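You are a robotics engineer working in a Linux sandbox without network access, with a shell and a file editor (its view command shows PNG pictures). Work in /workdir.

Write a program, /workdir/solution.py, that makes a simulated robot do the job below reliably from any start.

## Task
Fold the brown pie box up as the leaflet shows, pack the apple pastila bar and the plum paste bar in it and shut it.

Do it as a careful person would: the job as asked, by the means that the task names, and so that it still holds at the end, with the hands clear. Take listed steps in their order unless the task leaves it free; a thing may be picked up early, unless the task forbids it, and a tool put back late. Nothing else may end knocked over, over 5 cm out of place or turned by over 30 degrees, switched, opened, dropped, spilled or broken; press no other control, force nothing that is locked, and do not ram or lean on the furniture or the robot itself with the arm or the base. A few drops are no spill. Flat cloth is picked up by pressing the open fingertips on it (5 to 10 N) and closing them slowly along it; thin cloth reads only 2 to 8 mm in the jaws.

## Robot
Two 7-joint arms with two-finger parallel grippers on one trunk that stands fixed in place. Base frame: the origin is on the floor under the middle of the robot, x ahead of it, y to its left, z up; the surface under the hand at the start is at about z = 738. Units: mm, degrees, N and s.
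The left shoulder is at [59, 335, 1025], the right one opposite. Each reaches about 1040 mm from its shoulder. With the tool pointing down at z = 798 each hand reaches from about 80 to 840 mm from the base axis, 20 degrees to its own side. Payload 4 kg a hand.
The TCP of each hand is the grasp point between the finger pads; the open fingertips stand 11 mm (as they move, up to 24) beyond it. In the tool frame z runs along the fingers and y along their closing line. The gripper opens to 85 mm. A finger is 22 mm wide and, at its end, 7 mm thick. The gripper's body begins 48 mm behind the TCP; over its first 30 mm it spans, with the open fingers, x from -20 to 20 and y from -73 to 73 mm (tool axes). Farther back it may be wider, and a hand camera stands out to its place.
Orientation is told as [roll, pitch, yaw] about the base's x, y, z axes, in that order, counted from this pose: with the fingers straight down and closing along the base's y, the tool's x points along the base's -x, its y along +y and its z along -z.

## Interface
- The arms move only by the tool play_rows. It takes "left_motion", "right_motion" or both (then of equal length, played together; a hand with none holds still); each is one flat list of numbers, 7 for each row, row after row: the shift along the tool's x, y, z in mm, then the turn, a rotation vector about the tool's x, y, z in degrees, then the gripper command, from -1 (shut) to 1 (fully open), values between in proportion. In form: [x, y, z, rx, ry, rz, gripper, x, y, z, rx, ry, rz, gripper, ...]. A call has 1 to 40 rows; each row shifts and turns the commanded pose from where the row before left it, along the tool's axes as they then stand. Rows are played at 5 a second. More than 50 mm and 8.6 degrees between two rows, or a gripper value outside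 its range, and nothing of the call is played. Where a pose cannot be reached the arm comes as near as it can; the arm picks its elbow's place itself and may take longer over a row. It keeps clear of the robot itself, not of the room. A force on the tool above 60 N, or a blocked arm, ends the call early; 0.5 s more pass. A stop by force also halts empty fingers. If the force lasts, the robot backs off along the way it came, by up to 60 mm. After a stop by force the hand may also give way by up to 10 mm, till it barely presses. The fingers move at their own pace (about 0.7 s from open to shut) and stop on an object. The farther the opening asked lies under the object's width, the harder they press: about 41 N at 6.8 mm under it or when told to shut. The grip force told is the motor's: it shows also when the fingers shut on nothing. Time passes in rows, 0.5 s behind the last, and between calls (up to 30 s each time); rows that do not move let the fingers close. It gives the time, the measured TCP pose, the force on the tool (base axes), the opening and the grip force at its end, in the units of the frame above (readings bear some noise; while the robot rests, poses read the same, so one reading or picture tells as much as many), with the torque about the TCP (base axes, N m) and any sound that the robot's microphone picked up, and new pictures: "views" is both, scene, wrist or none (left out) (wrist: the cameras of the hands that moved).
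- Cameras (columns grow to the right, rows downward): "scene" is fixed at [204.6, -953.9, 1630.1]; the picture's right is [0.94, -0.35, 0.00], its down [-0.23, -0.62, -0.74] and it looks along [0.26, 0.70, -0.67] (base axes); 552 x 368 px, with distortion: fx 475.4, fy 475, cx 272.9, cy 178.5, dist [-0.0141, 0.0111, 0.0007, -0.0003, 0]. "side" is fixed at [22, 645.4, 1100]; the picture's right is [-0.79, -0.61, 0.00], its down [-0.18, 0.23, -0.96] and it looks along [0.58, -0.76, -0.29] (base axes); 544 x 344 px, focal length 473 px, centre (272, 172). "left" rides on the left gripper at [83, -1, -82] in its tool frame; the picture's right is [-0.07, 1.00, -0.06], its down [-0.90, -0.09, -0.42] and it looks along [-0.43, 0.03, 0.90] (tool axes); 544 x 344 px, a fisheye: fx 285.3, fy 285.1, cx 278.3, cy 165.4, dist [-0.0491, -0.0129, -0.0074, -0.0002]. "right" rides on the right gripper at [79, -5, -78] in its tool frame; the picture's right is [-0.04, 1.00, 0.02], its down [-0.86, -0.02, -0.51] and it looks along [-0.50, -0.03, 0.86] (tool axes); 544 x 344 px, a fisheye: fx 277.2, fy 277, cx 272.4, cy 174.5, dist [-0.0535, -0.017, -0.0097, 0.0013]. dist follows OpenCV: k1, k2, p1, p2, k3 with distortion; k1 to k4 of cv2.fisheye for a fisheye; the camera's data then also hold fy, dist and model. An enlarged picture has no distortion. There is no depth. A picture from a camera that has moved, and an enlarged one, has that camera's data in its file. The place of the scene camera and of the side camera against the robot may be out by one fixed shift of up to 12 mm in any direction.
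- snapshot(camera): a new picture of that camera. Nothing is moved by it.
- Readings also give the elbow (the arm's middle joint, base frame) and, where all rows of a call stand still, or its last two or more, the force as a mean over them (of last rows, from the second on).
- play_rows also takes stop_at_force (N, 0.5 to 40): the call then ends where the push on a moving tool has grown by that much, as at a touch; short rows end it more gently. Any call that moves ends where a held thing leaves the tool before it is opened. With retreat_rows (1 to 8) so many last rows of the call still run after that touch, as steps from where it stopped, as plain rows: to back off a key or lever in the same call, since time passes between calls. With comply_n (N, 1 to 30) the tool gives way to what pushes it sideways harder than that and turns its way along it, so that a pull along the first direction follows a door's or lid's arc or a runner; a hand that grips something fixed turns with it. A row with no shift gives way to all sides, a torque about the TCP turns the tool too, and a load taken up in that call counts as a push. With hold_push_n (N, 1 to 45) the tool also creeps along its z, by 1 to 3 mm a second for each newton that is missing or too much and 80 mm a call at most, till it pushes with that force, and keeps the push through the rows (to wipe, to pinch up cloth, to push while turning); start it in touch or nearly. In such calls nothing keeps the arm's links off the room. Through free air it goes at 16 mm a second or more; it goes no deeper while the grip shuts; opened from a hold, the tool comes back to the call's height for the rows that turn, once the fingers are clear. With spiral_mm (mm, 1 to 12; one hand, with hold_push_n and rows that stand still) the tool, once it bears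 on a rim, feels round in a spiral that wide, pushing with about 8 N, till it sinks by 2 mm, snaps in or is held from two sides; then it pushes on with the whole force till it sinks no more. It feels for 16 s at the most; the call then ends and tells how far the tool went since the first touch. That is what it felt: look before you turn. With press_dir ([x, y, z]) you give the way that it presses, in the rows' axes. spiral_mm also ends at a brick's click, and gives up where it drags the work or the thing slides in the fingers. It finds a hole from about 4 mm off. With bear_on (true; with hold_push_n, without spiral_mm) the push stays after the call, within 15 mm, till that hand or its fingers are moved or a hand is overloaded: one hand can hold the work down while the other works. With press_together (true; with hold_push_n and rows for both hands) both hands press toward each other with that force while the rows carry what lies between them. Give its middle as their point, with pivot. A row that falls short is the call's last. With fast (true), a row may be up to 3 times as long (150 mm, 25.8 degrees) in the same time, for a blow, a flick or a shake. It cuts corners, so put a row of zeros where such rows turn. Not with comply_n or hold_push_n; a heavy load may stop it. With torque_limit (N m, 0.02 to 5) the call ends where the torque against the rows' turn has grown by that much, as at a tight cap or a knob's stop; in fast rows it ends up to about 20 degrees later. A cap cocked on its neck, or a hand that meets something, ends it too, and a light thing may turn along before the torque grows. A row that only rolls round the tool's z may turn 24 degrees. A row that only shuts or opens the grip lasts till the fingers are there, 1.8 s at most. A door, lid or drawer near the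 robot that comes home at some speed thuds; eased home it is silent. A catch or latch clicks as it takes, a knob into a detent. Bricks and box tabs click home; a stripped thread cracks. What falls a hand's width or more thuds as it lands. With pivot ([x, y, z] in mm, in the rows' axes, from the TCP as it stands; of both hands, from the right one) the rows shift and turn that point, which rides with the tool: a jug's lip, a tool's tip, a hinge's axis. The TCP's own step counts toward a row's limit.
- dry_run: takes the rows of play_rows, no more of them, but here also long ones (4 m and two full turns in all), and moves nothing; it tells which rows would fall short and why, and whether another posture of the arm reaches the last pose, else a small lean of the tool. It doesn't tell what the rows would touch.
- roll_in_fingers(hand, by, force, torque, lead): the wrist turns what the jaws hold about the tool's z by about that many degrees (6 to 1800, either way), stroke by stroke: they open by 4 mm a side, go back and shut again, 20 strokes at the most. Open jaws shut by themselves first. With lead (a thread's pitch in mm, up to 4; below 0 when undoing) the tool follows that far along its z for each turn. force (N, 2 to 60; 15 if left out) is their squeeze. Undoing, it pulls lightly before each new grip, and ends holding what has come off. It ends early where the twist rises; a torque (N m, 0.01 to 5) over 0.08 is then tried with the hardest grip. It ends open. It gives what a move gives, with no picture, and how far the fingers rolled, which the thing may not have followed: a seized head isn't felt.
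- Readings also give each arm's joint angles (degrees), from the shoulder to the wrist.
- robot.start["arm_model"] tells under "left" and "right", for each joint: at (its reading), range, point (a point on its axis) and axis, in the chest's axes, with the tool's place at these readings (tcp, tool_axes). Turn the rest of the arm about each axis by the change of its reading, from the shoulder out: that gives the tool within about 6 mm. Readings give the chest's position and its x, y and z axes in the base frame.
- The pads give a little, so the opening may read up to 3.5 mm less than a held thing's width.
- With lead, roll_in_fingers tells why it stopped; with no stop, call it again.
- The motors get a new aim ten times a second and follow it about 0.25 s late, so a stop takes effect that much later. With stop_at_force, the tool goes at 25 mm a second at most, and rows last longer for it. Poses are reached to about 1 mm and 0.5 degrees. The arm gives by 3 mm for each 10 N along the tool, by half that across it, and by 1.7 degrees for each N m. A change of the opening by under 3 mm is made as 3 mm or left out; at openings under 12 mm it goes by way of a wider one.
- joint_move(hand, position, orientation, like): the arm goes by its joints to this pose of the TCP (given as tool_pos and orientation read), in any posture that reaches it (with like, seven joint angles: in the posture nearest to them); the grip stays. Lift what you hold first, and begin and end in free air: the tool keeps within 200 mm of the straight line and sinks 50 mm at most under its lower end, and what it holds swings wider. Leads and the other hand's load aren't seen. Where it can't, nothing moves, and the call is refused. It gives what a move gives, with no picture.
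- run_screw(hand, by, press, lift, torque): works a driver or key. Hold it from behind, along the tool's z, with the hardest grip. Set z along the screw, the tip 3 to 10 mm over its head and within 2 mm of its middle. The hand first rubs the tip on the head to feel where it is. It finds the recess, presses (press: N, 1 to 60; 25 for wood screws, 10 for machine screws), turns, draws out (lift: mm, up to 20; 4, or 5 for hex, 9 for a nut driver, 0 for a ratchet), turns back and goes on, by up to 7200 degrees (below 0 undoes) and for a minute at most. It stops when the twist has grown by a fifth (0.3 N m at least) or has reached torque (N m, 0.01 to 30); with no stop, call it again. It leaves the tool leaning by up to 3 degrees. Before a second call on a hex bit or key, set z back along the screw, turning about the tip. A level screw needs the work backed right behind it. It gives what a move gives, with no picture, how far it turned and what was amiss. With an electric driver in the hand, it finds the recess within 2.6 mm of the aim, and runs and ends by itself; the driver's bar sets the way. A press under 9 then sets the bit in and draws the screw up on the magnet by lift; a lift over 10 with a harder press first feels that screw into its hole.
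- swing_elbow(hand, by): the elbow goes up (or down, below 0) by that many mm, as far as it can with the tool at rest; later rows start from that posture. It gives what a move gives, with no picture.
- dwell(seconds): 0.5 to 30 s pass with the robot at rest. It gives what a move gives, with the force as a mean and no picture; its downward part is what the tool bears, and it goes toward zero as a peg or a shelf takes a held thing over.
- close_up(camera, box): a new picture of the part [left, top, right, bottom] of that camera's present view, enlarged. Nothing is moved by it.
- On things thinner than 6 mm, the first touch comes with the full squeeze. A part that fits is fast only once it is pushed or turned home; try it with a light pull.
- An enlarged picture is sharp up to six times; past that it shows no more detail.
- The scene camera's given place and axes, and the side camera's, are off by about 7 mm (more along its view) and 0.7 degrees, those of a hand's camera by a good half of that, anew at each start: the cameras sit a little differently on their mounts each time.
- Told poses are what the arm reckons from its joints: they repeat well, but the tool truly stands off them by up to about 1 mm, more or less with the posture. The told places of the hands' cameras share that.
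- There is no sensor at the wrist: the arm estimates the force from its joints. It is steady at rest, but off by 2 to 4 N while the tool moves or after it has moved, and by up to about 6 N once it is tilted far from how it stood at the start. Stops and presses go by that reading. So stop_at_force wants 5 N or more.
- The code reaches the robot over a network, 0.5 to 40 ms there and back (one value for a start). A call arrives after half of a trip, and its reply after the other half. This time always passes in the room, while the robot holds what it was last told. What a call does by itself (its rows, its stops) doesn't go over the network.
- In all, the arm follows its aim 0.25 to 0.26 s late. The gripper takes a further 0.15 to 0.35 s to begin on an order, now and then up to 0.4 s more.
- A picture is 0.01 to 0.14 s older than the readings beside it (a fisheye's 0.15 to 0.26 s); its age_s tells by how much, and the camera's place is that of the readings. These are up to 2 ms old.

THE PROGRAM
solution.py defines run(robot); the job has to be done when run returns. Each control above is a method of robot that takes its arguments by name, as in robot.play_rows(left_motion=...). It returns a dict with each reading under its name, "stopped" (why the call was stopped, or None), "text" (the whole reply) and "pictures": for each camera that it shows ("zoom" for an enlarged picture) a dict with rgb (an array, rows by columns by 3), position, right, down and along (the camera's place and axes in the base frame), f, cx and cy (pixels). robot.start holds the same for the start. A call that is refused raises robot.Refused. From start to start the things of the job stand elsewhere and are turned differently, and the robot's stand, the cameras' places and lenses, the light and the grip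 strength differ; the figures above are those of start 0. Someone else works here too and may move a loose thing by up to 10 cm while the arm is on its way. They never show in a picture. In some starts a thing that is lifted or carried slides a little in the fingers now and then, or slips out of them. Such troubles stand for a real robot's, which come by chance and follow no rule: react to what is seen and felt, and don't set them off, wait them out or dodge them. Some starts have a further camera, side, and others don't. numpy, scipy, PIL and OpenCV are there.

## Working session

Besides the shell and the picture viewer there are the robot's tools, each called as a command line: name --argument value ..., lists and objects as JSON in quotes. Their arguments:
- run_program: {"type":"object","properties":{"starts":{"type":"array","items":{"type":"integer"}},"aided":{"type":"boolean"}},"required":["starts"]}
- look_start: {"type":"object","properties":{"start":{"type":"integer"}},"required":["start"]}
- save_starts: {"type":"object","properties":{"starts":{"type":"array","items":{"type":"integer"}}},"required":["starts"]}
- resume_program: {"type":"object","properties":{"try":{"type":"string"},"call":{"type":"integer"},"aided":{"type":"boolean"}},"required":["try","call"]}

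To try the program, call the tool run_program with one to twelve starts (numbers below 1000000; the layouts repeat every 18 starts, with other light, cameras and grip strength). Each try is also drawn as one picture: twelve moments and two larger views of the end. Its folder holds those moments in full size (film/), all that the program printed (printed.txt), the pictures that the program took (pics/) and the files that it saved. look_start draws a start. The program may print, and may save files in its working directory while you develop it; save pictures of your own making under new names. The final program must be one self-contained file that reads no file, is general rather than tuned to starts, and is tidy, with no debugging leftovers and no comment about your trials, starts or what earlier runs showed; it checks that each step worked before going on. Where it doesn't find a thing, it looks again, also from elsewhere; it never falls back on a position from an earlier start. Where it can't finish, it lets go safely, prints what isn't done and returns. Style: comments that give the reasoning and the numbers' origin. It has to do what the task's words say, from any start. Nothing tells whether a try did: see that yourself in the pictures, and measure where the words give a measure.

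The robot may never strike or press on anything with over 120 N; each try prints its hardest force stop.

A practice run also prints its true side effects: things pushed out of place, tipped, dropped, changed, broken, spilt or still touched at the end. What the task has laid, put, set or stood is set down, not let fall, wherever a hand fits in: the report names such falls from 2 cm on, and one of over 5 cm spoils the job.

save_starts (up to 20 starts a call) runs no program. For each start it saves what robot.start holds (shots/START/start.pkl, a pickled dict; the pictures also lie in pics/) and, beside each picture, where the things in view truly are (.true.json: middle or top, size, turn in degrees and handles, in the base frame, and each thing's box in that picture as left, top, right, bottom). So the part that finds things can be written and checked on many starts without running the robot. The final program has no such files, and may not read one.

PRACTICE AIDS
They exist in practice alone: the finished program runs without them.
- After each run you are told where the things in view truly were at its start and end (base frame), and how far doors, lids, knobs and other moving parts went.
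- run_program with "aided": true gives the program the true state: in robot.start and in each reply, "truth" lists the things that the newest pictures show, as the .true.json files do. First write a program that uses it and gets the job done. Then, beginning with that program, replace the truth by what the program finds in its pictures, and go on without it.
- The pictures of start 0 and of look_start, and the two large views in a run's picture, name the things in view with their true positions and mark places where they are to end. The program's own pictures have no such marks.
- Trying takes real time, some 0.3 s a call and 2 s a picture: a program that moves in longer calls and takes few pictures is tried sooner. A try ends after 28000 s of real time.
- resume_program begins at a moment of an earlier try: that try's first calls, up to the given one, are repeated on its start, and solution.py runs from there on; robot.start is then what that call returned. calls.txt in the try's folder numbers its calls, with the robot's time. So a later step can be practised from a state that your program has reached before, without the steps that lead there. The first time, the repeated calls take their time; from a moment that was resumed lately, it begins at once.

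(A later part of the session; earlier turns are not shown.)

```bash
cd /workdir; cat src/b_vision.py
```

```text
# ---------------------------------------------------------------------------- pictures

class View:
    """A picture of a hand's camera. `mount` corrects the camera's told place and axes."""

    def __init__(self, picture, hand, mount):
        self.hand, self.mount = hand, mount
        self.lens = {key: picture[key] for key in ("f", "fy", "cx", "cy", "dist")}
        self.told = vec(*picture["position"]), vec(picture["right"], picture["down"],
                                                    picture["along"]).T
        self.lab = cv2.cvtColor(picture["rgb"].astype(np.float32) / 255, cv2.COLOR_RGB2Lab)

    def pose(self):
        position, axes = self.told
        return position + axes @ self.mount[:3], axes @ turn(self.mount[3:], 1)

    def project(self, points):
        """Pixels of points of the base frame, by OpenCV's fisheye model."""
        position, axes = self.pose()
        x, y, z = np.moveaxis((points - position) @ axes, -1, 0)
        radius = np.hypot(x, y) + 1e-9
        angle = np.arctan2(radius, z)
        scale = angle * np.polyval([*self.lens["dist"][::-1], 1], angle ** 2) / radius
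        scale = np.where(angle < 1.0, scale, 1e3)  # the picture is black from about 1 rad on
        return np.stack([self.lens["cx"] + self.lens["f"] * x * scale,
                         self.lens["cy"] + self.lens["fy"] * y * scale], -1)

    def colours(self, points):
        """Lab colours at a two-dimensional array of points; NaN outside the picture."""
        pixels = self.project(points).astype(np.float32)
        return cv2.remap(self.lab, pixels[..., 0], pixels[..., 1], cv2.INTER_LINEAR,
                         borderValue=(np.nan,) * 3)


class Plan:
    """A level grid in the base frame, onto which pictures are laid as if seen from above."""

    def __init__(self, middle, half, z, cell):
        self.corner, self.cell, self.z = vec(*middle[:2]) - half, cell, z
        rows, columns = np.mgrid[:int(2 * half[0] / cell), :int(2 * half[1] / cell)]
        self.points = np.dstack([self.corner[0] + rows * cell, self.corner[1] + columns * cell,
                                 np.full(rows.shape, z)])
        self.shape = rows.shape

    def cells(self, points):
        return (np.asarray(points)[..., :2] - self.corner) / self.cell


# Light and shadow change the lightness more than the hue, so it counts for less.
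LAB_WEIGHT = np.float32([0.5, 1, 1])


class Lines:
    """Points along straight lines of a model: cut edges, and creases, which show dark.

    A line is (is_crease, x0, y0, x1, y1, z); each is cut into `counts` pieces.
    """

    def __init__(self, lines, counts=None, spacing=7):
        lines = np.array(lines, float)
        runs = lines[:, 3:5] - lines[:, 1:3]
        lengths = np.linalg.norm(runs, axis=1)
        self.counts = np.ceil(lengths / spacing).astype(int) if counts is None else counts
        self.line = np.repeat(np.arange(len(lines)), self.counts)
        part = np.concatenate([(np.arange(count) + 0.5) / count for count in self.counts])
        self.points = np.c_[lines[self.line, 1:3] + runs[self.line] * part[:, None],
                            lines[self.line, 5]]
        self.along = np.c_[(runs / lengths[:, None])[self.line], np.zeros(len(part))]
        self.across = self.along @ about_z(90).T
        self.crease = lines[self.line, 0] > 0


def search(view, plan, models, yaws, keep):
    """The likeliest (model index, frame) pairs, by how well the edges' directions agree."""
    image = cv2.GaussianBlur(view.colours(plan.points) * LAB_WEIGHT, (0, 0), 0.6)
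    slope = np.nan_to_num(np.gradient(image, axis=0) + 1j * np.gradient(image, axis=1))
    # Squaring makes a slope's sign irrelevant; the divisor lets faint edges count like bold ones.
    field = (slope ** 2).sum(2) / ((abs(slope) ** 2).sum(2) + 0.7 ** 2)
    field = ndimage.gaussian_filter(field, 1)
    spectrum = np.fft.fft2(field)
    found = []
    for index, model in enumerate(models):
        lines = Lines(model, spacing=plan.cell)
        for yaw in yaws:
            cells = np.round(lines.points @ about_z(yaw).T / plan.cell).astype(int)
            across = lines.across @ about_z(yaw).T
            pattern = np.zeros(plan.shape, complex)
            pattern[cells[:, 0], cells[:, 1]] = (across[:, 0] + 1j * across[:, 1]) ** 2
            scores = np.fft.ifft2(spectrum * np.fft.fft2(pattern).conj()).real / len(cells)
            best = np.unravel_index(scores.argmax(), plan.shape)
            found.append((scores[best], index, (*plan.points[best][:2], yaw)))
    return [entry[1:] for entry in sorted(found, reverse=True)[:keep]]


def measure(view, frame, lines, span):
    """Looks up to `span` mm to either side of each model point for its edge or crease.

    Gives the offsets across the lines, and how distinct each find is (NaN where out of view).
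    """
    offsets = np.arange(-span - 6, span + 6.1, 0.5)
    spots = lines.points[:, None] + lines.across[:, None] * offsets[:, None]
    profile = np.mean([view.colours(frame.to_base(spots + lines.along[:, None] * shift))
                       for shift in np.linspace(-3, 3, 5)], 0) * LAB_WEIGHT
    edge = np.linalg.norm(ndimage.gaussian_filter1d(profile, 2, axis=1, order=1), axis=2) * 5
    dark = ndimage.gaussian_filter1d(profile[..., 0], 4.5, axis=1, order=2, truncate=5) * 90
    response = np.where(lines.crease[:, None], dark, edge)[:, 11:-11]
    seen = np.isfinite(profile).all((1, 2))
    response[~seen] = 0
    best = response[:, 1:-1].argmax(1) + 1
    before, peak, after = (response[np.arange(len(best)), best + k] for k in (-1, 0, 1))
    between = (after - before) / np.maximum(2 * (2 * peak - before - after), 1e-6)
    distinct = np.where((peak >= before) & (peak >= after), np.maximum(peak, 0), 0)
    return offsets[best + 11] + 0.5 * np.clip(between, -1, 1), np.where(seen, distinct, np.nan)


def fit(views, model, frame, sizes=(), spans=(7, 4, 2.5), calibrate=False):
    """Fits a model's place and sizes, and if asked the cameras' mounts, to pictures.

    Gives the frame, the sizes and the share of the visible model points that were found.
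    """
    hands = sorted({view.hand for view in views}) if calibrate else []
    mounts = [next(view.mount for view in views if view.hand == hand) for hand in hands]
    values = np.r_[frame.origin[:2], frame.yaw, sizes, np.ravel(mounts)]
    counts, split = Lines(model(*sizes)).counts, 3 + len(sizes)

    def unpack(values):
        for mount, new in zip(mounts, values[split:].reshape(-1, 6)):
            mount[:] = new
        return (Frame(*values[:2], frame.origin[2], values[2]),
                Lines(model(*values[3:split]), counts))

    for span in spans:
        place, lines = unpack(values)
        finds, hits = [], []
        for view in views:
            offset, distinct = measure(view, place, lines, span)
            hits.append(((abs(offset) < 1.2) & (distinct > 1))[np.isfinite(distinct)])
            use = distinct > 0.7
            spots = (lines.points + lines.across * offset[:, None])[use]
            pixels, across, along = (view.project(place.to_base(spots + shift))
                                     for shift in (0, lines.across[use], lines.along[use]))
            # The row of this inverse turns a step in pixels into millimetres across the line.
            gauge = np.linalg.inv(np.stack([across - pixels, along - pixels], -1))[:, 0]
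            finds.append((view, use, pixels, gauge, np.minimum(distinct[use] / 3, 1) ** 0.5))

        def misses(values):
            place, lines = unpack(values)
            points = place.to_base(lines.points)
            errors = [((view.project(points[use]) - pixels) * gauge).sum(1) * weight
                      for view, use, pixels, gauge, weight in finds]
            # A hand camera is told to sit within about 4 mm and 0.4 degrees of its data.
            prior = values[split:] / np.tile([4, 4, 4, 0.4, 0.4, 0.4], len(mounts))
            return np.concatenate(errors + [prior / 2] * 40)

        values = least_squares(misses, values, loss="cauchy", f_scale=max(0.7, span / 5),
                               x_scale="jac", max_nfev=15).x
    hits = np.concatenate(hits)
    return unpack(values)[0], values[3:split], hits.sum() / max(len(hits), counts.sum() / 2)


# ---------------------------------------------------------------------------- the box

class Blank:
    """The cut card, 3 mm thick. All its panels follow from the floor's size and the walls' height.

    The offsets are those of the cutting pattern, measured on pictures taken from above.
    """

    def __init__(self, width, length, height):
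        self.side, self.front, self.height = width / 2, length / 2, height
        self.lid, self.flap = length - 11, height - 8
        self.wing_crease, self.wing = width / 2 - 4.5, height - 8.5
        self.ear_crease, self.ear = length / 2 - 3.5, 0.4 * width - 1.3
        self.front_end = length / 2 + 2 * height + 4
        self.back_end = -length / 2 - height - self.lid - self.flap

    def footprint(self, margin):
        """Boxes (half width, least Y, greatest Y) that cover the flat blank."""
        hinge = -self.front - self.height
        boxes = [(self.side - 4, self.back_end, self.front_end + 3),
                 (self.side + self.height, hinge - 4, self.ear_crease + self.ear),
                 (self.wing_crease + self.wing, hinge - self.lid + 15, hinge)]
        return [(half + margin, low - margin, high + margin) for half, low, high in boxes]

    def lines(self, *parts):
        """The edges and creases of those parts that still lie flat, on the card's upper face."""
        x, y, h, ear = self.side, self.front, self.height, self.ear_crease
        wing, rim, hinge = self.wing_crease, self.wing_crease + self.wing, -y - h
        end = hinge - self.lid
        half = {
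            "front": [(0, 0, self.front_end, 18, self.front_end),
                      (0, 30, self.front_end + 3, 52, self.front_end + 3),  # a tab
                      (0, x - 4, y + 2 * h, x - 4, y + h + 12)],
            "sides": [(0, x + 6, ear + self.ear, x + h - 14, ear + self.ear),
                      (0, x + h - 2, y + 28, x + h - 2, y + 2),
                      (0, x + h, y - 8, x + h, 8 - y),
                      (0, x + h - 2, -y - 2, x + h - 2, -y - 28),
                      (1, x, y - 8, x, 8 - y),
                      (1, x + 6, ear, x + h - 5, ear), (1, x + h - 5, -ear, x + 6, -ear),
                      (1, x - 8, -y, 0, -y)],
            "lid": [(1, x - 10, hinge, 0, hinge), (1, x - 14, end, 0, end),
                    (1, wing, hinge - 14, wing, end + 14),
                    (0, rim, hinge - 62, rim, end + 28),
                    (0, x - 24, self.back_end, 0, self.back_end)],
        }
        return mirrored([(*line, 3) for part in parts for line in half[part]])

    def rim(self):
        """The upper edges of the folded tray: side walls, back ears and the doubled front wall."""
        x, y, ear = self.side, self.front, self.ear_crease
        half = [(x, y - 12, x, 8 - y), (x - 5, -ear, x - 33, -ear - 1),
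                (0, y + 0.5, x - 8, y + 0.5), (0, y - 8.5, x - 8, y - 8.5)]
        return mirrored([(0, *line, self.height + 1.5) for line in half])


def mirrored(lines):
    return lines + [(crease, -x1, y1, -x0, y0, z) for crease, x0, y0, x1, y1, z in lines]


def blank_lines(*sizes):
    return Blank(*sizes).lines("front", "sides", "lid")


def find_blank(view, table):
    """The frame, sizes and share of points found of the flat blank that fits a picture best."""
    plan = Plan(view.pose()[0], (480, 640), table + 3, 4)
    sizes = [(width, length, 53) for width in (141, 155, 169) for length in (136, 148, 160, 172)]
    # The blank lies with its front wall toward the robot's left, give or take.
    guesses = search(view, plan, [blank_lines(*size) for size in sizes], range(-75, 76, 3), 4)
    return max((fit([view], blank_lines, Frame(x, y, table, yaw), sizes[index], (12, 8, 5, 3))
                for index, (x, y, yaw) in guesses), key=lambda result: result[2])


def find_apple(view, plan):
    """The middle of the red apple, 40 mm across, that is printed on the lid, or None."""
    red = cv2.GaussianBlur(np.nan_to_num(view.colours(plan.points)[..., 1]), (0, 0), 3)
    card, reddest = np.percentile(red, (50, 98))
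    if reddest - card < 15:
        return None
    return plan.points[red > (card + reddest) / 2].mean(0)


# ---------------------------------------------------------------------------- the bars

# Weights for Lab's a and b under which a wrapper, yellow or purple, reads 60 or more.
BARS = {"apple pastila bar": (0.0, 1.1), "plum paste bar": (1.8, -1.2)}
BAR_LENGTH, BAR_WIDTH, BAR_HEIGHT = 108, 44, 21
LABEL_LENGTH, LABEL_WIDTH = 78, 33.8


def label_lines(top):
    x, y = LABEL_LENGTH / 2, LABEL_WIDTH / 2
    return mirrored([(0, 0, y, x - 6, y, top), (0, x, y - 5, x, 5 - y, top),
                     (0, x - 6, -y, 0, -y, top)])


def find_bar(view, hue, table):
    """The frame of a bar's top (X along it) in a picture, or None."""
    plan = Plan(view.pose()[0], (280, 360), table + 27, 2)
    image = view.colours(plan.points)
    wrapper = np.nan_to_num(np.clip(image[..., 1:] @ np.float32(hue), 0, 60))
    dimness = np.maximum(np.nanpercentile(image[..., 0], 99.5) - image[..., 0], 0)
    off_white = np.nan_to_num(np.linalg.norm(image[..., 1:], axis=2) + dimness / 2, nan=60)
    cells = np.moveaxis(np.mgrid[-32:33, -32:33], 0, -1) * plan.cell
    guesses = []
    for yaw in range(0, 180, 5):
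        spots = abs(cells @ about_z(yaw)[:2, :2])
        label = (spots < (LABEL_LENGTH / 2, LABEL_WIDTH / 2)).all(2)
        rim = (spots < (BAR_LENGTH / 2, BAR_WIDTH / 2)).all(2) & ~label
        # A bar shows as a white label with a rim of the wrapper's colour all round it.
        scores = (cv2.filter2D(wrapper, -1, rim / rim.sum() - label / label.sum())
                  - cv2.filter2D(off_white, -1, label / label.sum()) / 2)
        best = np.unravel_index(scores.argmax(), plan.shape)
        guesses.append((scores[best], *plan.points[best][:2], yaw))
    score, x, y, yaw = max(guesses)
    if score < 10:
        return None
    # The label's size in the picture tells how high it lies.
    frame, (top,), share = fit([view], label_lines, Frame(x, y, table, yaw), (27,), (3, 2.5, 2))
    return frame.moved(z=top) if share > 0.75 and 12 < top < 58 else None


# ---------------------------------------------------------------------------- the table

def inside(points, boxes):
    """Which points lie in one of the boxes (half width, least Y, greatest Y) about the Y axis."""
    x, y = points[..., 0], points[..., 1]
    return np.any([(abs(x) <= half) & (y >= low) & (y <= high) for half, low, high in boxes], 0)


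class Table:
    """How far each spot of the table is from its edge and from everything but the blank."""

    def __init__(self, views, frame, blank):
        self.plan = Plan(frame.origin, (450, 600), frame.origin[2], 2)
        spots = frame.from_base(self.plan.points)
        own = inside(spots, blank.footprint(4))
        around = inside(spots, blank.footprint(30)) & ~own
        # Fingers and shadows move from view to view, so a spot has to look plain in one only.
        plain = own.copy()
        for view in views:
            image = view.colours(self.plan.points)
            usual = np.nanmedian(image[around], 0)
            # The median wipes out the planks' seams and keeps the outlines of things.
            image = cv2.medianBlur(np.nan_to_num(image), 5)
            smooth = cv2.GaussianBlur(image * LAB_WEIGHT, (0, 0), 1)
            slope = np.sqrt(sum(np.gradient(smooth, axis=k) ** 2 for k in (0, 1)).sum(2))
            plain |= (ndimage.binary_erosion(slope < 0.9, iterations=2)
                      & (image[..., 0] > 0.55 * usual[0])
                      & (np.linalg.norm(image[..., 1:] - usual[1:], axis=2) < 14))
        plain |= ndimage.binary_closing(plain, iterations=3) & inside(spots, blank.footprint(10))
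        specks, _ = ndimage.label(~plain)
        plain |= np.bincount(specks.ravel())[specks] < 150  # knots and screws, under 6 cm2
        # Narrow gaps in an outline must not join the table to what lies beyond it.
        regions, _ = ndimage.label(ndimage.distance_transform_edt(plain) > 27)
        core = regions == regions[tuple(self.plan.cells(frame.origin).astype(int))]
        free = ndimage.distance_transform_edt(~core) <= 30
        self.edge = self._front_edge(free, frame.origin)
        things = ~free & (self.margin(self.plan.points) > 25)
        self.distance = self.plan.cell * (ndimage.distance_transform_edt(~things)
                                          - ndimage.distance_transform_edt(things))

    def _front_edge(self, free, middle):
        """The straight line on the robot's side along which the free surface mostly ends."""
        ends = self.plan.points[1:][free[1:] & ~free[:-1]]
        lines = []
        for yaw in np.arange(-35, 35.1, 0.5):
            frame = Frame(*middle, yaw)
            offsets = frame.from_base(ends)[:, 0]
            counts = np.convolve(np.histogram(offsets, np.arange(-440, -20))[0], np.ones(7), "same")
            lines.append((counts.max(), frame.moved(counts.argmax() - 440)))
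        return max(lines, key=lambda line: line[0])[1]

    def margin(self, points):
        """How far points lie inside the table's front edge."""
        return self.edge.from_base(points)[..., 0]

    def clearance(self, points):
        """How far points lie from the other things on the table."""
        return ndimage.map_coordinates(self.distance, np.moveaxis(self.plan.cells(points), -1, 0),
                                       order=1, mode="nearest")

    def best_place(self, frame, spots, wrists, ideal):
        """The frame near `ideal` that leaves room on the table and keeps the wrists in reach.

        A spot is (X, Y, the room it wants around it, the room it wants to the table's edge);
        a wrist is (hand, X, Y, Z).
        """
        shifts = np.mgrid[-200:201:5, -300:301:5, :1].reshape(3, -1).T
        origins = (frame.origin + shifts)[:, None]
        spots = np.array(spots, float)
        places = []
        for yaw in range(-40, 21, 2):
            points = origins + (spots[:, :3] * (1, 1, 0)) @ about_z(yaw).T
            lack = [spots[:, 2] - self.clearance(points), spots[:, 3] - self.margin(points)]
            for hand, *wrist in wrists:
                # The elbow's range lets the wrist stand 245 to 733 mm from the shoulder.
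                span = np.linalg.norm(origins + about_z(yaw) @ wrist - SHOULDER[hand], axis=2)
                lack += [(span - 695) / 2, (span - 720) * 4, (275 - span) / 2, (255 - span) * 4]
            cost = (sum(np.maximum(part.max(1), 0) ** 2 for part in lack)
                    + ((origins[:, 0, :2] - ideal[:2]) ** 2).sum(1) / 20 ** 2
                    + ((yaw - ideal[2]) / 4) ** 2)
            places.append((cost.min(), Frame(*origins[cost.argmin(), 0], yaw)))
        return min(places, key=lambda place: place[0])[1]

    def way(self, start, goal, spots):
        """Frames from start to goal, turning early, evenly or late: whichever has most room."""
        shift, yaw = goal.origin - start.origin, goal.yaw - start.yaw
        parts = steps(0, 1, 2 + int(np.linalg.norm(shift) / 5 + abs(yaw) / 1.5))
        ways = [[Frame(*(start.origin + shift * np.interp(k, shifting, (0, 1))),
                       start.yaw + yaw * np.interp(k, turning, (0, 1))) for k in parts]
                for shifting, turning in (((0, 1), (0, 1)), ((0, 0.6), (0.4, 1)), ((0.4, 1), (0, 0.6)))]
        points = np.array(spots, float)[:, :3] * (1, 1, 0)
        return min(ways, key=lambda way: sum(
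            max(0, 15 - self.clearance(frame.to_base(points)).min()) ** 2 for frame in way))


def rim_spots(boxes, room, margin):
    """Spots every 25 mm or so along the rims of boxes, for Table.best_place."""
    rims = [(0, *ends, 0) for half, low, high in boxes
            for ends in ((0, high, half, high), (half, high, half, low), (half, low, 0, low))]
    points = np.r_[Lines(mirrored(rims), spacing=25).points[:, :2],
                   [line[1:3] for line in mirrored(rims)]]
    hidden = inside(points, [(half - 1, low + 1, high - 1) for half, low, high in boxes])
    return [(*point, room, margin) for point in points[~hidden]]
```

```bash
cd /workdir; sed -n 1,380p src/c_job.py
```

```text
# ---------------------------------------------------------------------------- the job

EYE = vec(80, 0, -80)  # a hand's camera in its tool frame
PARKED = {"left": (430, 380, 1030), "right": (430, -480, 1030)}  # base frame
# The left hand works far from its shoulder; leaning toward the robot gives it reach.
UPRIGHT = tool(180, -12)
TILT = 28  # tipping the tray forward by this much makes room for a hand under the lid


def backward(angle):
    """The direction of a panel of the back wall's chain that is raised by this angle."""
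    return vec(0, -cos(angle), sin(angle))


def forward(angle):
    """The direction of a panel of the front wall's chain that is raised by this angle."""
    return vec(0, cos(angle), sin(angle))


def bar_leans(bar):
    """How far the left hand must lean along a bar, and at need across it, to reach it."""
    shoulder = bar.from_base(SHOULDER["left"])
    for along, across in (12, 0), (22, 0), (22, 3), (22, 6), (25, 10), (28, 15):
        leans = -along, across * np.sign(shoulder[1])
        if np.linalg.norm((0, 0, 70) - WRIST * tool(180, *leans)[:, 2] - shoulder) < 718:
            break
    return leans


class Job(Arms):
    def __init__(self, robot):
        super().__init__(robot)
        self.mounts = {hand: np.zeros(6) for hand in HANDS}
        self.blank = self.table = self.board = None
        self.carrying = False

    # ------------------------------------------------------------------------ looking

    def view_from(self, hand, *waypoints, **options):
        self.move(hand, *waypoints, views="wrist", **options)
        return View(self.reply["pictures"][hand], hand, self.mounts[hand])

    def look(self, hand, eye, axes):
        """A picture taken with the hand's camera at `eye`; the tool's axes are the base's."""
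        axes = self.frame.axes.T @ axes
        return self.view_from(hand, self.within_reach(hand, (vec(*eye) - axes @ EYE, axes, 85)))

    def park(self, hand):
        self.move(hand, (self.frame.from_base(PARKED[hand]), self.frame.axes.T @ tool(180), 85))

    def locate(self, hand, lines, eye):
        """Moves the frame to where the box's lines are seen, looking from up to three places."""
        def refit(frame):
            return [fit([view], lambda: lines, frame, spans=spans)
                    for spans in ((4, 2.5), (12, 6, 3, 2.5))]

        for shift in (0, 0, 0), (-40, 30 * SIGN[hand], 80), (40, 0, 140):
            view = self.look(hand, vec(*eye) + shift, self.frame.axes @ tool(180, -18))
            fits = refit(self.frame)
            if max(share for _, _, share in fits) < 0.75:  # someone may have moved it
                table = self.frame.origin[2]
                plan = Plan(self.frame.origin, (320, 520), table + lines[0][5], 3)
                yaws = self.frame.yaw + np.arange(-44, 45, 2)
                for _, (x, y, yaw) in search(view, plan, [lines], yaws, 4):
                    fits += refit(Frame(x, y, table, yaw))
            frame, _, share = max(fits, key=lambda result: result[2])
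            if share > 0.5:
                self.frame = frame
                return view
        raise Unfinished("the box can't be found again")

    def locate_lid(self):
        self.locate("right", self.blank.lines("lid"), (10, -self.blank.front - 70, 300))

    def survey(self):
        """Finds the blank, its sizes, the table's height and the room around it."""
        self.unwind("left", (vec(*PARKED["left"]), tool(180), 85))
        self.unwind("right", (vec(440, -300, 1100), tool(180), 85))
        for eye in (550, -220, 1280), (540, -30, 1280), (500, -400, 1280), (640, -200, 1230):
            views = [self.look("right", eye, tool(180, -24))]
            frame, sizes, share = find_blank(views[0], 738)
            if share > 0.5:
                break
        else:
            raise Unfinished("the flat box can't be found")
        # Pictures with the cameras turned different ways tell how they sit on their mounts.
        self.frame = frame
        views += [self.look("right", (0, -50, 330), tool(270, 0, -15)),
                  self.look("right", (0, 0, 330), tool(100, 0, 15)),
                  self.look("right", (0, -60, 390), frame.axes @ tool(180, -17))]
        self.park("right")
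        views += [self.look("left", (0, 120, 330), tool(260)),
                  self.look("left", (0, 60, 300), frame.axes @ tool(180, -20)),
                  self.look("left", (0, 70, 230), tool(110, -8, 22))]
        self.park("left")
        self.move("right", tip((0, 0, 200), tool(180), 0), tip((0, 0, 35), tool(180), 0))
        frame = frame.moved(z=self.feel("right", 60) - 3)
        self.move("right", self.shifted("right", (0, 0, 80)))
        frame, sizes, _ = fit(views[3:4], blank_lines, frame, sizes, (14, 8, 4))
        frame, sizes, share = fit(views, blank_lines, frame, sizes, (14, 10, 6, 4, 2.5, 2.5), True)
        if share < 0.6:
            raise Unfinished("the pictures of the flat box don't agree")
        self.frame, self.blank = frame, Blank(*sizes)
        self.table = Table(views, frame, self.blank)
        self.board = frame.origin + (30, 370, 0)  # where the search for the bars begins

    # ------------------------------------------------------------------------ the tray

    def place_blank(self):
        """Slides the blank to where both hands can work round it, and pins it there."""
        blank, outer = self.blank, self.blank.side + self.blank.height + 15
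        spots = rim_spots(blank.footprint(0), 12, -25)
        # The fingers that lift the walls come down on the table beside them.
        fingers = [(outer, -22, 28, 0), (-outer, -22, 28, 8), (0, blank.front_end + 15, 28, 8)]
        wrists = [("right", blank.side + 55, blank.front + 35, 410), ("right", outer, -22, 433),
                  ("right", -outer, -22, 333), ("left", -70, blank.front, 400),
                  ("left", 20, blank.front_end + 145, 365)]
        goal = self.table.best_place(self.frame, spots + fingers, wrists, (540, -210, -12))
        for slack in 1, 1, 1, 2, 3, 4:
            self.locate("right", blank.lines("front", "sides", "lid"), (10, -60, 340))
            if self.frame.near(goal, 10 * slack, 3.5 * slack):
                self.park("right")
                if self.pin_with_left((0, blank.front - 33)):
                    return
                self.park("left")
                continue
            self.slide_blank(self.table.way(self.frame, goal, spots))
        raise Unfinished("the flat box can't be slid into reach")

    def slide_blank(self, way):
        """Rubber holds card better than the table does, so two fingers take the blank along."""
        def finger(hand, z):
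            """Each hand leans toward its shoulder, and so stands on a corner of its fingertips."""
            y = SIGN[hand] * self.blank.front + (20 if hand == "left" else -130)
            lean = way[len(way) // 2].from_base(SHOULDER[hand])[:2] - (0, y)
            axes = tool(180, *lean * (22 if hand == "left" else 12) / np.linalg.norm(lean))
            return tip((0, y, z + abs(axes[2, :2]) @ (8, 5)), axes, 0)

        for hand in "right", "left":
            self.move(hand, finger(hand, 90), finger(hand, 8))
        # These depths bend each arm as far as about 10 N do.
        pressed = {"left": finger("left", -4), "right": finger("right", -1)}
        self.follow({hand: self.route(hand, [pressed[hand]], 3)
                     + [self.carried(pressed[hand], frame) for frame in way] for hand in HANDS})
        self.frame = way[-1]
        self.follow({hand: self.route(hand, [finger(hand, 90)], 10) for hand in HANDS})
        self.park("left")

    def carried(self, waypoint, frame):
        """Where a hand that holds the box must go to bring the box to `frame`."""
        position, axes, opening = waypoint
        return (self.frame.from_base(frame.to_base(position)),
                about_z(frame.yaw - self.frame.yaw) @ axes, opening)

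    def pin_with_left(self, spot):
        """Pins the card, leaning out of the right hand's way; lets go if it isn't on the spot."""
        self.hold("left", spot, tool(180, 0, 30))
        self.locate_lid()
        if np.linalg.norm(self.tip_at("left")[:2] - spot) < 14 and self.force("left")[2] > 25:
            return True
        self.release("left")
        return False

    def lift_edge(self, hand, crease, outward, length, axes, angle):
        """Starts a flat panel's crease; says whether the panel came along.

        The shut fingers stand on the table and push on the panel's cut edge, toward the crease.
        Friction then carries the edge up with them as they swing about the crease.
        """
        crease, outward = vec(*crease), vec(*outward)
        back = (0, -7 * np.sign(outward @ axes[:, 1]))

        def at(out, z):
            return tip(crease + outward * out + (0, 0, z), axes, 0, back)

        def reached():
            point = self.tip_at(hand, back) - crease
            return point @ outward, point[2]

        self.move(hand, at(length + 9, 100), at(length + 9, 9))
        self.stroke(hand, at(length + 9, -2), step=3, rest=1)
        table = reached()[1]
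        self.stroke(hand, at(length - 8, table - 2), step=3, rest=1)
        radius = reached()[0]
        swing = [at(length - 8 + radius * (cos(a) - 1), table + radius * sin(a))
                 for a in (0, 0, *range(0, angle + 1, 3))]
        self.follow({hand: swing}, hold_push_n=11, press_dir=(-outward @ axes).tolist())
        out, z = reached()
        self.move(hand, at(length + 14, table + 22), step=6)
        return np.hypot(out, z - table) > length - 8

    def fold_side(self, side):
        """Folds a side wall (-1 the near one) right over, so that it springs back to upright."""
        height, axes = self.blank.height, tool(90)
        crease = vec(side * self.blank.side, self.blank.front - 105, 0)

        def at(out, z):
            return tip(crease + (side * out, 0, z), axes, 0, (0, 7 * side))

        def behind(*angles):
            return [at((height - 12) * cos(a) + 1.5 * sin(a),
                       (height - 12) * sin(a) + 1.5 * (1 - cos(a))) for a in angles]

        for _ in range(3):
            if self.lift_edge("right", crease, (side, 0, 0), height, axes, 36):
                break
            self.move("right", self.shifted("right", (0, 0, 80)))
            self.locate_lid()
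        else:
            raise Unfinished("a side wall can't be lifted")
        # The edge now stands clear of the table, and the step on a finger's back takes it higher.
        self.stroke("right", at(height + 6, 2), at(height - 6, 2),
                    *[at(height * cos(a) - 5, height * sin(a) - 7) for a in range(10, 61, 5)])
        self.stroke("right", at(height + 9, 20), at(height + 9, 3), at(height - 2, 3),
                    at(0.69 * height, 0.34 * height), at(0.38 * height, 0.59 * height),
                    at(6, height - 16), *behind(*range(100, 151, 10)))
        # From 140 degrees on the ears bear on the table and bend back, which takes force.
        self.follow({"right": behind(154, 158, 162, 165, *[168] * 9)}, hold_push_n=30)
        folded = self.tip_at("right")[2] > 8
        self.move("right", *behind(160, 140, 120, 100, 80), at(25, 100), step=10)
        if not folded:
            raise Unfinished("a side wall slipped from the finger")
        self.locate_lid()

    def fold_ear(self, side, end):
        """Pinches an ear of an upright side wall (end 1 is the front) and turns it inward."""
        height, way = self.blank.height, side * end
        up = vec(side * sin(4), 0, cos(4))
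        foot = vec(side * self.blank.side, end * self.blank.ear_crease, 1.5)

        def at(angle, z, opening):
            swing = turn(up, way * angle)
            return tip(foot + up * z + swing @ (0, 40 * end, 0),
                       swing @ tool(180 - 90 * way, 4 * side), opening)

        low, high = height - 28, height + 30
        # Folding the side wall has left the ear bent outward by 20 to 40 degrees.
        for first in -26, -50, 5:
            self.move("right", at(first, high, 60))
            self.stroke("right", at(first, low, 60), step=15)
            self.follow({"right": [at(first, low, opening) for opening in (40, 24, 12, 0, 0, 0)]})
            if self.width("right") > 1.2:
                break
            self.stroke("right", at(first, low, 30), at(first, high, 30), step=15)
        else:
            raise Unfinished("an ear can't be pinched")
        angles = [*steps(first, 150, 25), *[150] * 26, *steps(150, 90, 8)]
        self.follow({"right": [at(angle, low, 0) for angle in angles]})
        held = self.width("right") > 1.2
        self.jaws("right", 28)
        self.move("right", at(90, high, 28), step=15)
        if not held:
            raise Unfinished("an ear slipped from the fingers")

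    def fold_sides(self):
        for side in -1, 1:
            self.fold_side(side)

    def fold_ears(self):
        for side in 1, -1:
            self.fold_ear(side, -1)
        # The front ears swing through the place where the left hand holds the floor.
        self.release("left")
        for _ in range(3):
            self.locate_lid()
            if self.pin_with_left((20, self.blank.front_end - 20)):
                break
        else:
            raise Unfinished("the box can't be held down")
        for side in -1, 1:
            self.fold_ear(side, 1)

    def raise_front(self):
        """Creases the top of the front wall, and then its foot, while the right hand holds."""
        front, height = self.blank.front, self.blank.height
        self.hold("right", (0, 52 - front), tool(90, 0, -27))
        self.release("left")
        crease, lines = vec(0, front + height + 3.5, 0), self.blank.lines("front")
        for _ in range(3):
            self.locate("left", lines, (20, front + height + 20, 230))
            if self.lift_edge("left", crease, (0, 1, 0), height + 0.5, UPRIGHT, 45):
                break
        else:
            raise Unfinished("the inner wall can't be lifted")

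        def pad(out, z, axes=tool(180, -12, 10), opening=70):
            return tip(crease + (0, out, z), axes, opening, (0, -opening / 2))

        def pinch(angle, opening):
            point = (0, front, 0.62 * height) + height * forward(angle) + 7 * forward(45 + angle / 2)
            return tip(point, UPRIGHT, opening)

        # The outer finger's pad scoops the inner wall up till it stands between the jaws.
        self.move("left", pad(height + 10, 30))
        self.stroke("left", pad(height + 10, 1.5), step=10)
        self.stroke("left", *[pad((height - 3) * cos(a), 1.5 + (height - 1) * (sin(a) - sin(8)))
                              for a in range(8, 60, 5)],
                    pad(14, 0.72 * height), pad(4, 0.72 * height), step=5)
        self.stroke("left", *[pad(4, 0.72 * height, UPRIGHT, opening) for opening in range(66, 0, -9)],
                    pinch(0, 0), step=20, rest=3)
        if not 1.2 < self.width("left") < 6:
            raise Unfinished("the inner wall can't be pinched")
        self.stroke("left", *[pinch(angle, 0) for angle in range(5, 61, 5)], rest=20)
        self.stroke("left", *[pinch(angle, 0) for angle in range(55, 34, -5)])
        self.jaws("left", 50)
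        self.move("left", self.shifted("left", (0, 10, 55)), step=15)

    def roll_inner_wall(self):
        """Rolls the inner wall over the front ears; ends with all three layers pinched."""
        height = self.blank.height
        # The hand works toward the near end of the wall, to leave the far end to the other one.
        foot = vec(42 - self.blank.side, self.blank.front, 0)

        def inner_finger(point, lean, opening):
            return tip(foot + point, tool(180, -20, lean), opening, (0, opening / 2))

        def rolled(wall, roll, lean):
            """The inner finger bears on the inner wall; late on, the outer one backs the front."""
            point = ((0, 0, 3.5) + height * forward(wall) + 7 * forward(wall + roll / 2)
                     + (height - 16) * forward(wall + roll) + 1.5 * forward(wall + roll - 90))
            span = (point @ forward(wall + 90) + 2.5) / cos(lean + wall - 90)
            return inner_finger(point, lean, span if roll > 110 else 70)

        self.move("left", inner_finger((0, 1.9 * height, 2.2 * height), 10, 70),
                  inner_finger((0, 1.9 * height, 1.2 * height), 10, 70), step=15)
        self.stroke("left", *[rolled(*state) for state in (
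            (45, 35, 10), (70, 50, 15), (78, 80, 25), (80, 105, 25), (82, 120, 22), (85, 135, 14),
            (88, 150, 6), (90, 158, 0))], step=4)
        # The tabs now scrape over the floor. They jam if pushed down, so the hand pulls up a little.
        for opening, rise in (13, 1), (8, 1), (0, 1), (0, 3), (0, 6), (0, 9):
            z = self.tip_at("left")[2] + rise
            self.stroke("left", tip(foot + (0, -3.5, z), tool(180, -20), opening), rest=3)
            if self.width("left") < 11:
                break
        if not 8 < self.width("left") < 11:  # three layers of card
            raise Unfinished("the inner wall doesn't lie against the ears")

    def lock_tabs(self):
        """The left hand keeps the tabs over their slots while the right one presses them home."""
        blank = self.blank
        self.stroke("left", self.measured("left"))
        self.release("right", 90)
        spot, axes = (blank.side - 22, blank.front - 5), tool(90, 8, -30)
        self.move("right", tip((spot[0], spot[1] - 50, blank.height + 45), axes, 0),
                  tip((*spot, blank.height + 12), axes, 0, (7, 0)))
        # A hard pinch would hold the inner wall up by friction.
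        self.jaws("left", self.width("left") - 0.8)
        for force in 32, 45, 45:
            self.press("right", force, 12)
            if self.heard.count("click") >= 2:
                break
            self.jaws("left", self.jaws("left", 0) - 0.8)
        self.jaws("left", 0)
        self.release("right", 25)
        self.move("right", self.shifted("right", (0, -120, 30)))
        if self.heard.count("click") < 2:
            raise Unfinished("the inner wall's tabs haven't clicked home")

    # ------------------------------------------------------------------------ the lid

    def lid_point(self, wall, lid, along):
        """A point in the lid's middle plane, with the back wall and the lid folded so far."""
        return (vec(0, -self.blank.front, 1.5) + self.blank.height * backward(wall)
                + along * backward(wall + lid))

    def tipped(self, waypoint, angle):
        """A waypoint that goes with the tray as that tips about its front edge."""
        edge, swing = vec(0, self.blank.front + 1.5, 0), about_x(-angle)
        return edge + swing @ (waypoint[0] - edge), swing @ waypoint[1], waypoint[2]

    def wing_grip(self, side, wall, angle, opening, away=0):
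        """The jaws astride a wing, coming along its crease from the lid's free end."""
        swing = turn(backward(wall), side * angle)
        crease = self.lid_point(wall, 0, self.blank.lid - 42 + away)
        return tip(crease + (side * self.blank.wing_crease, 0, 0) + swing @ (side * 27, 0, 0),
                   swing @ about_x(90 - wall) @ tool(180), opening)

    def flap_grip(self, wall, angle, opening, away=0):
```

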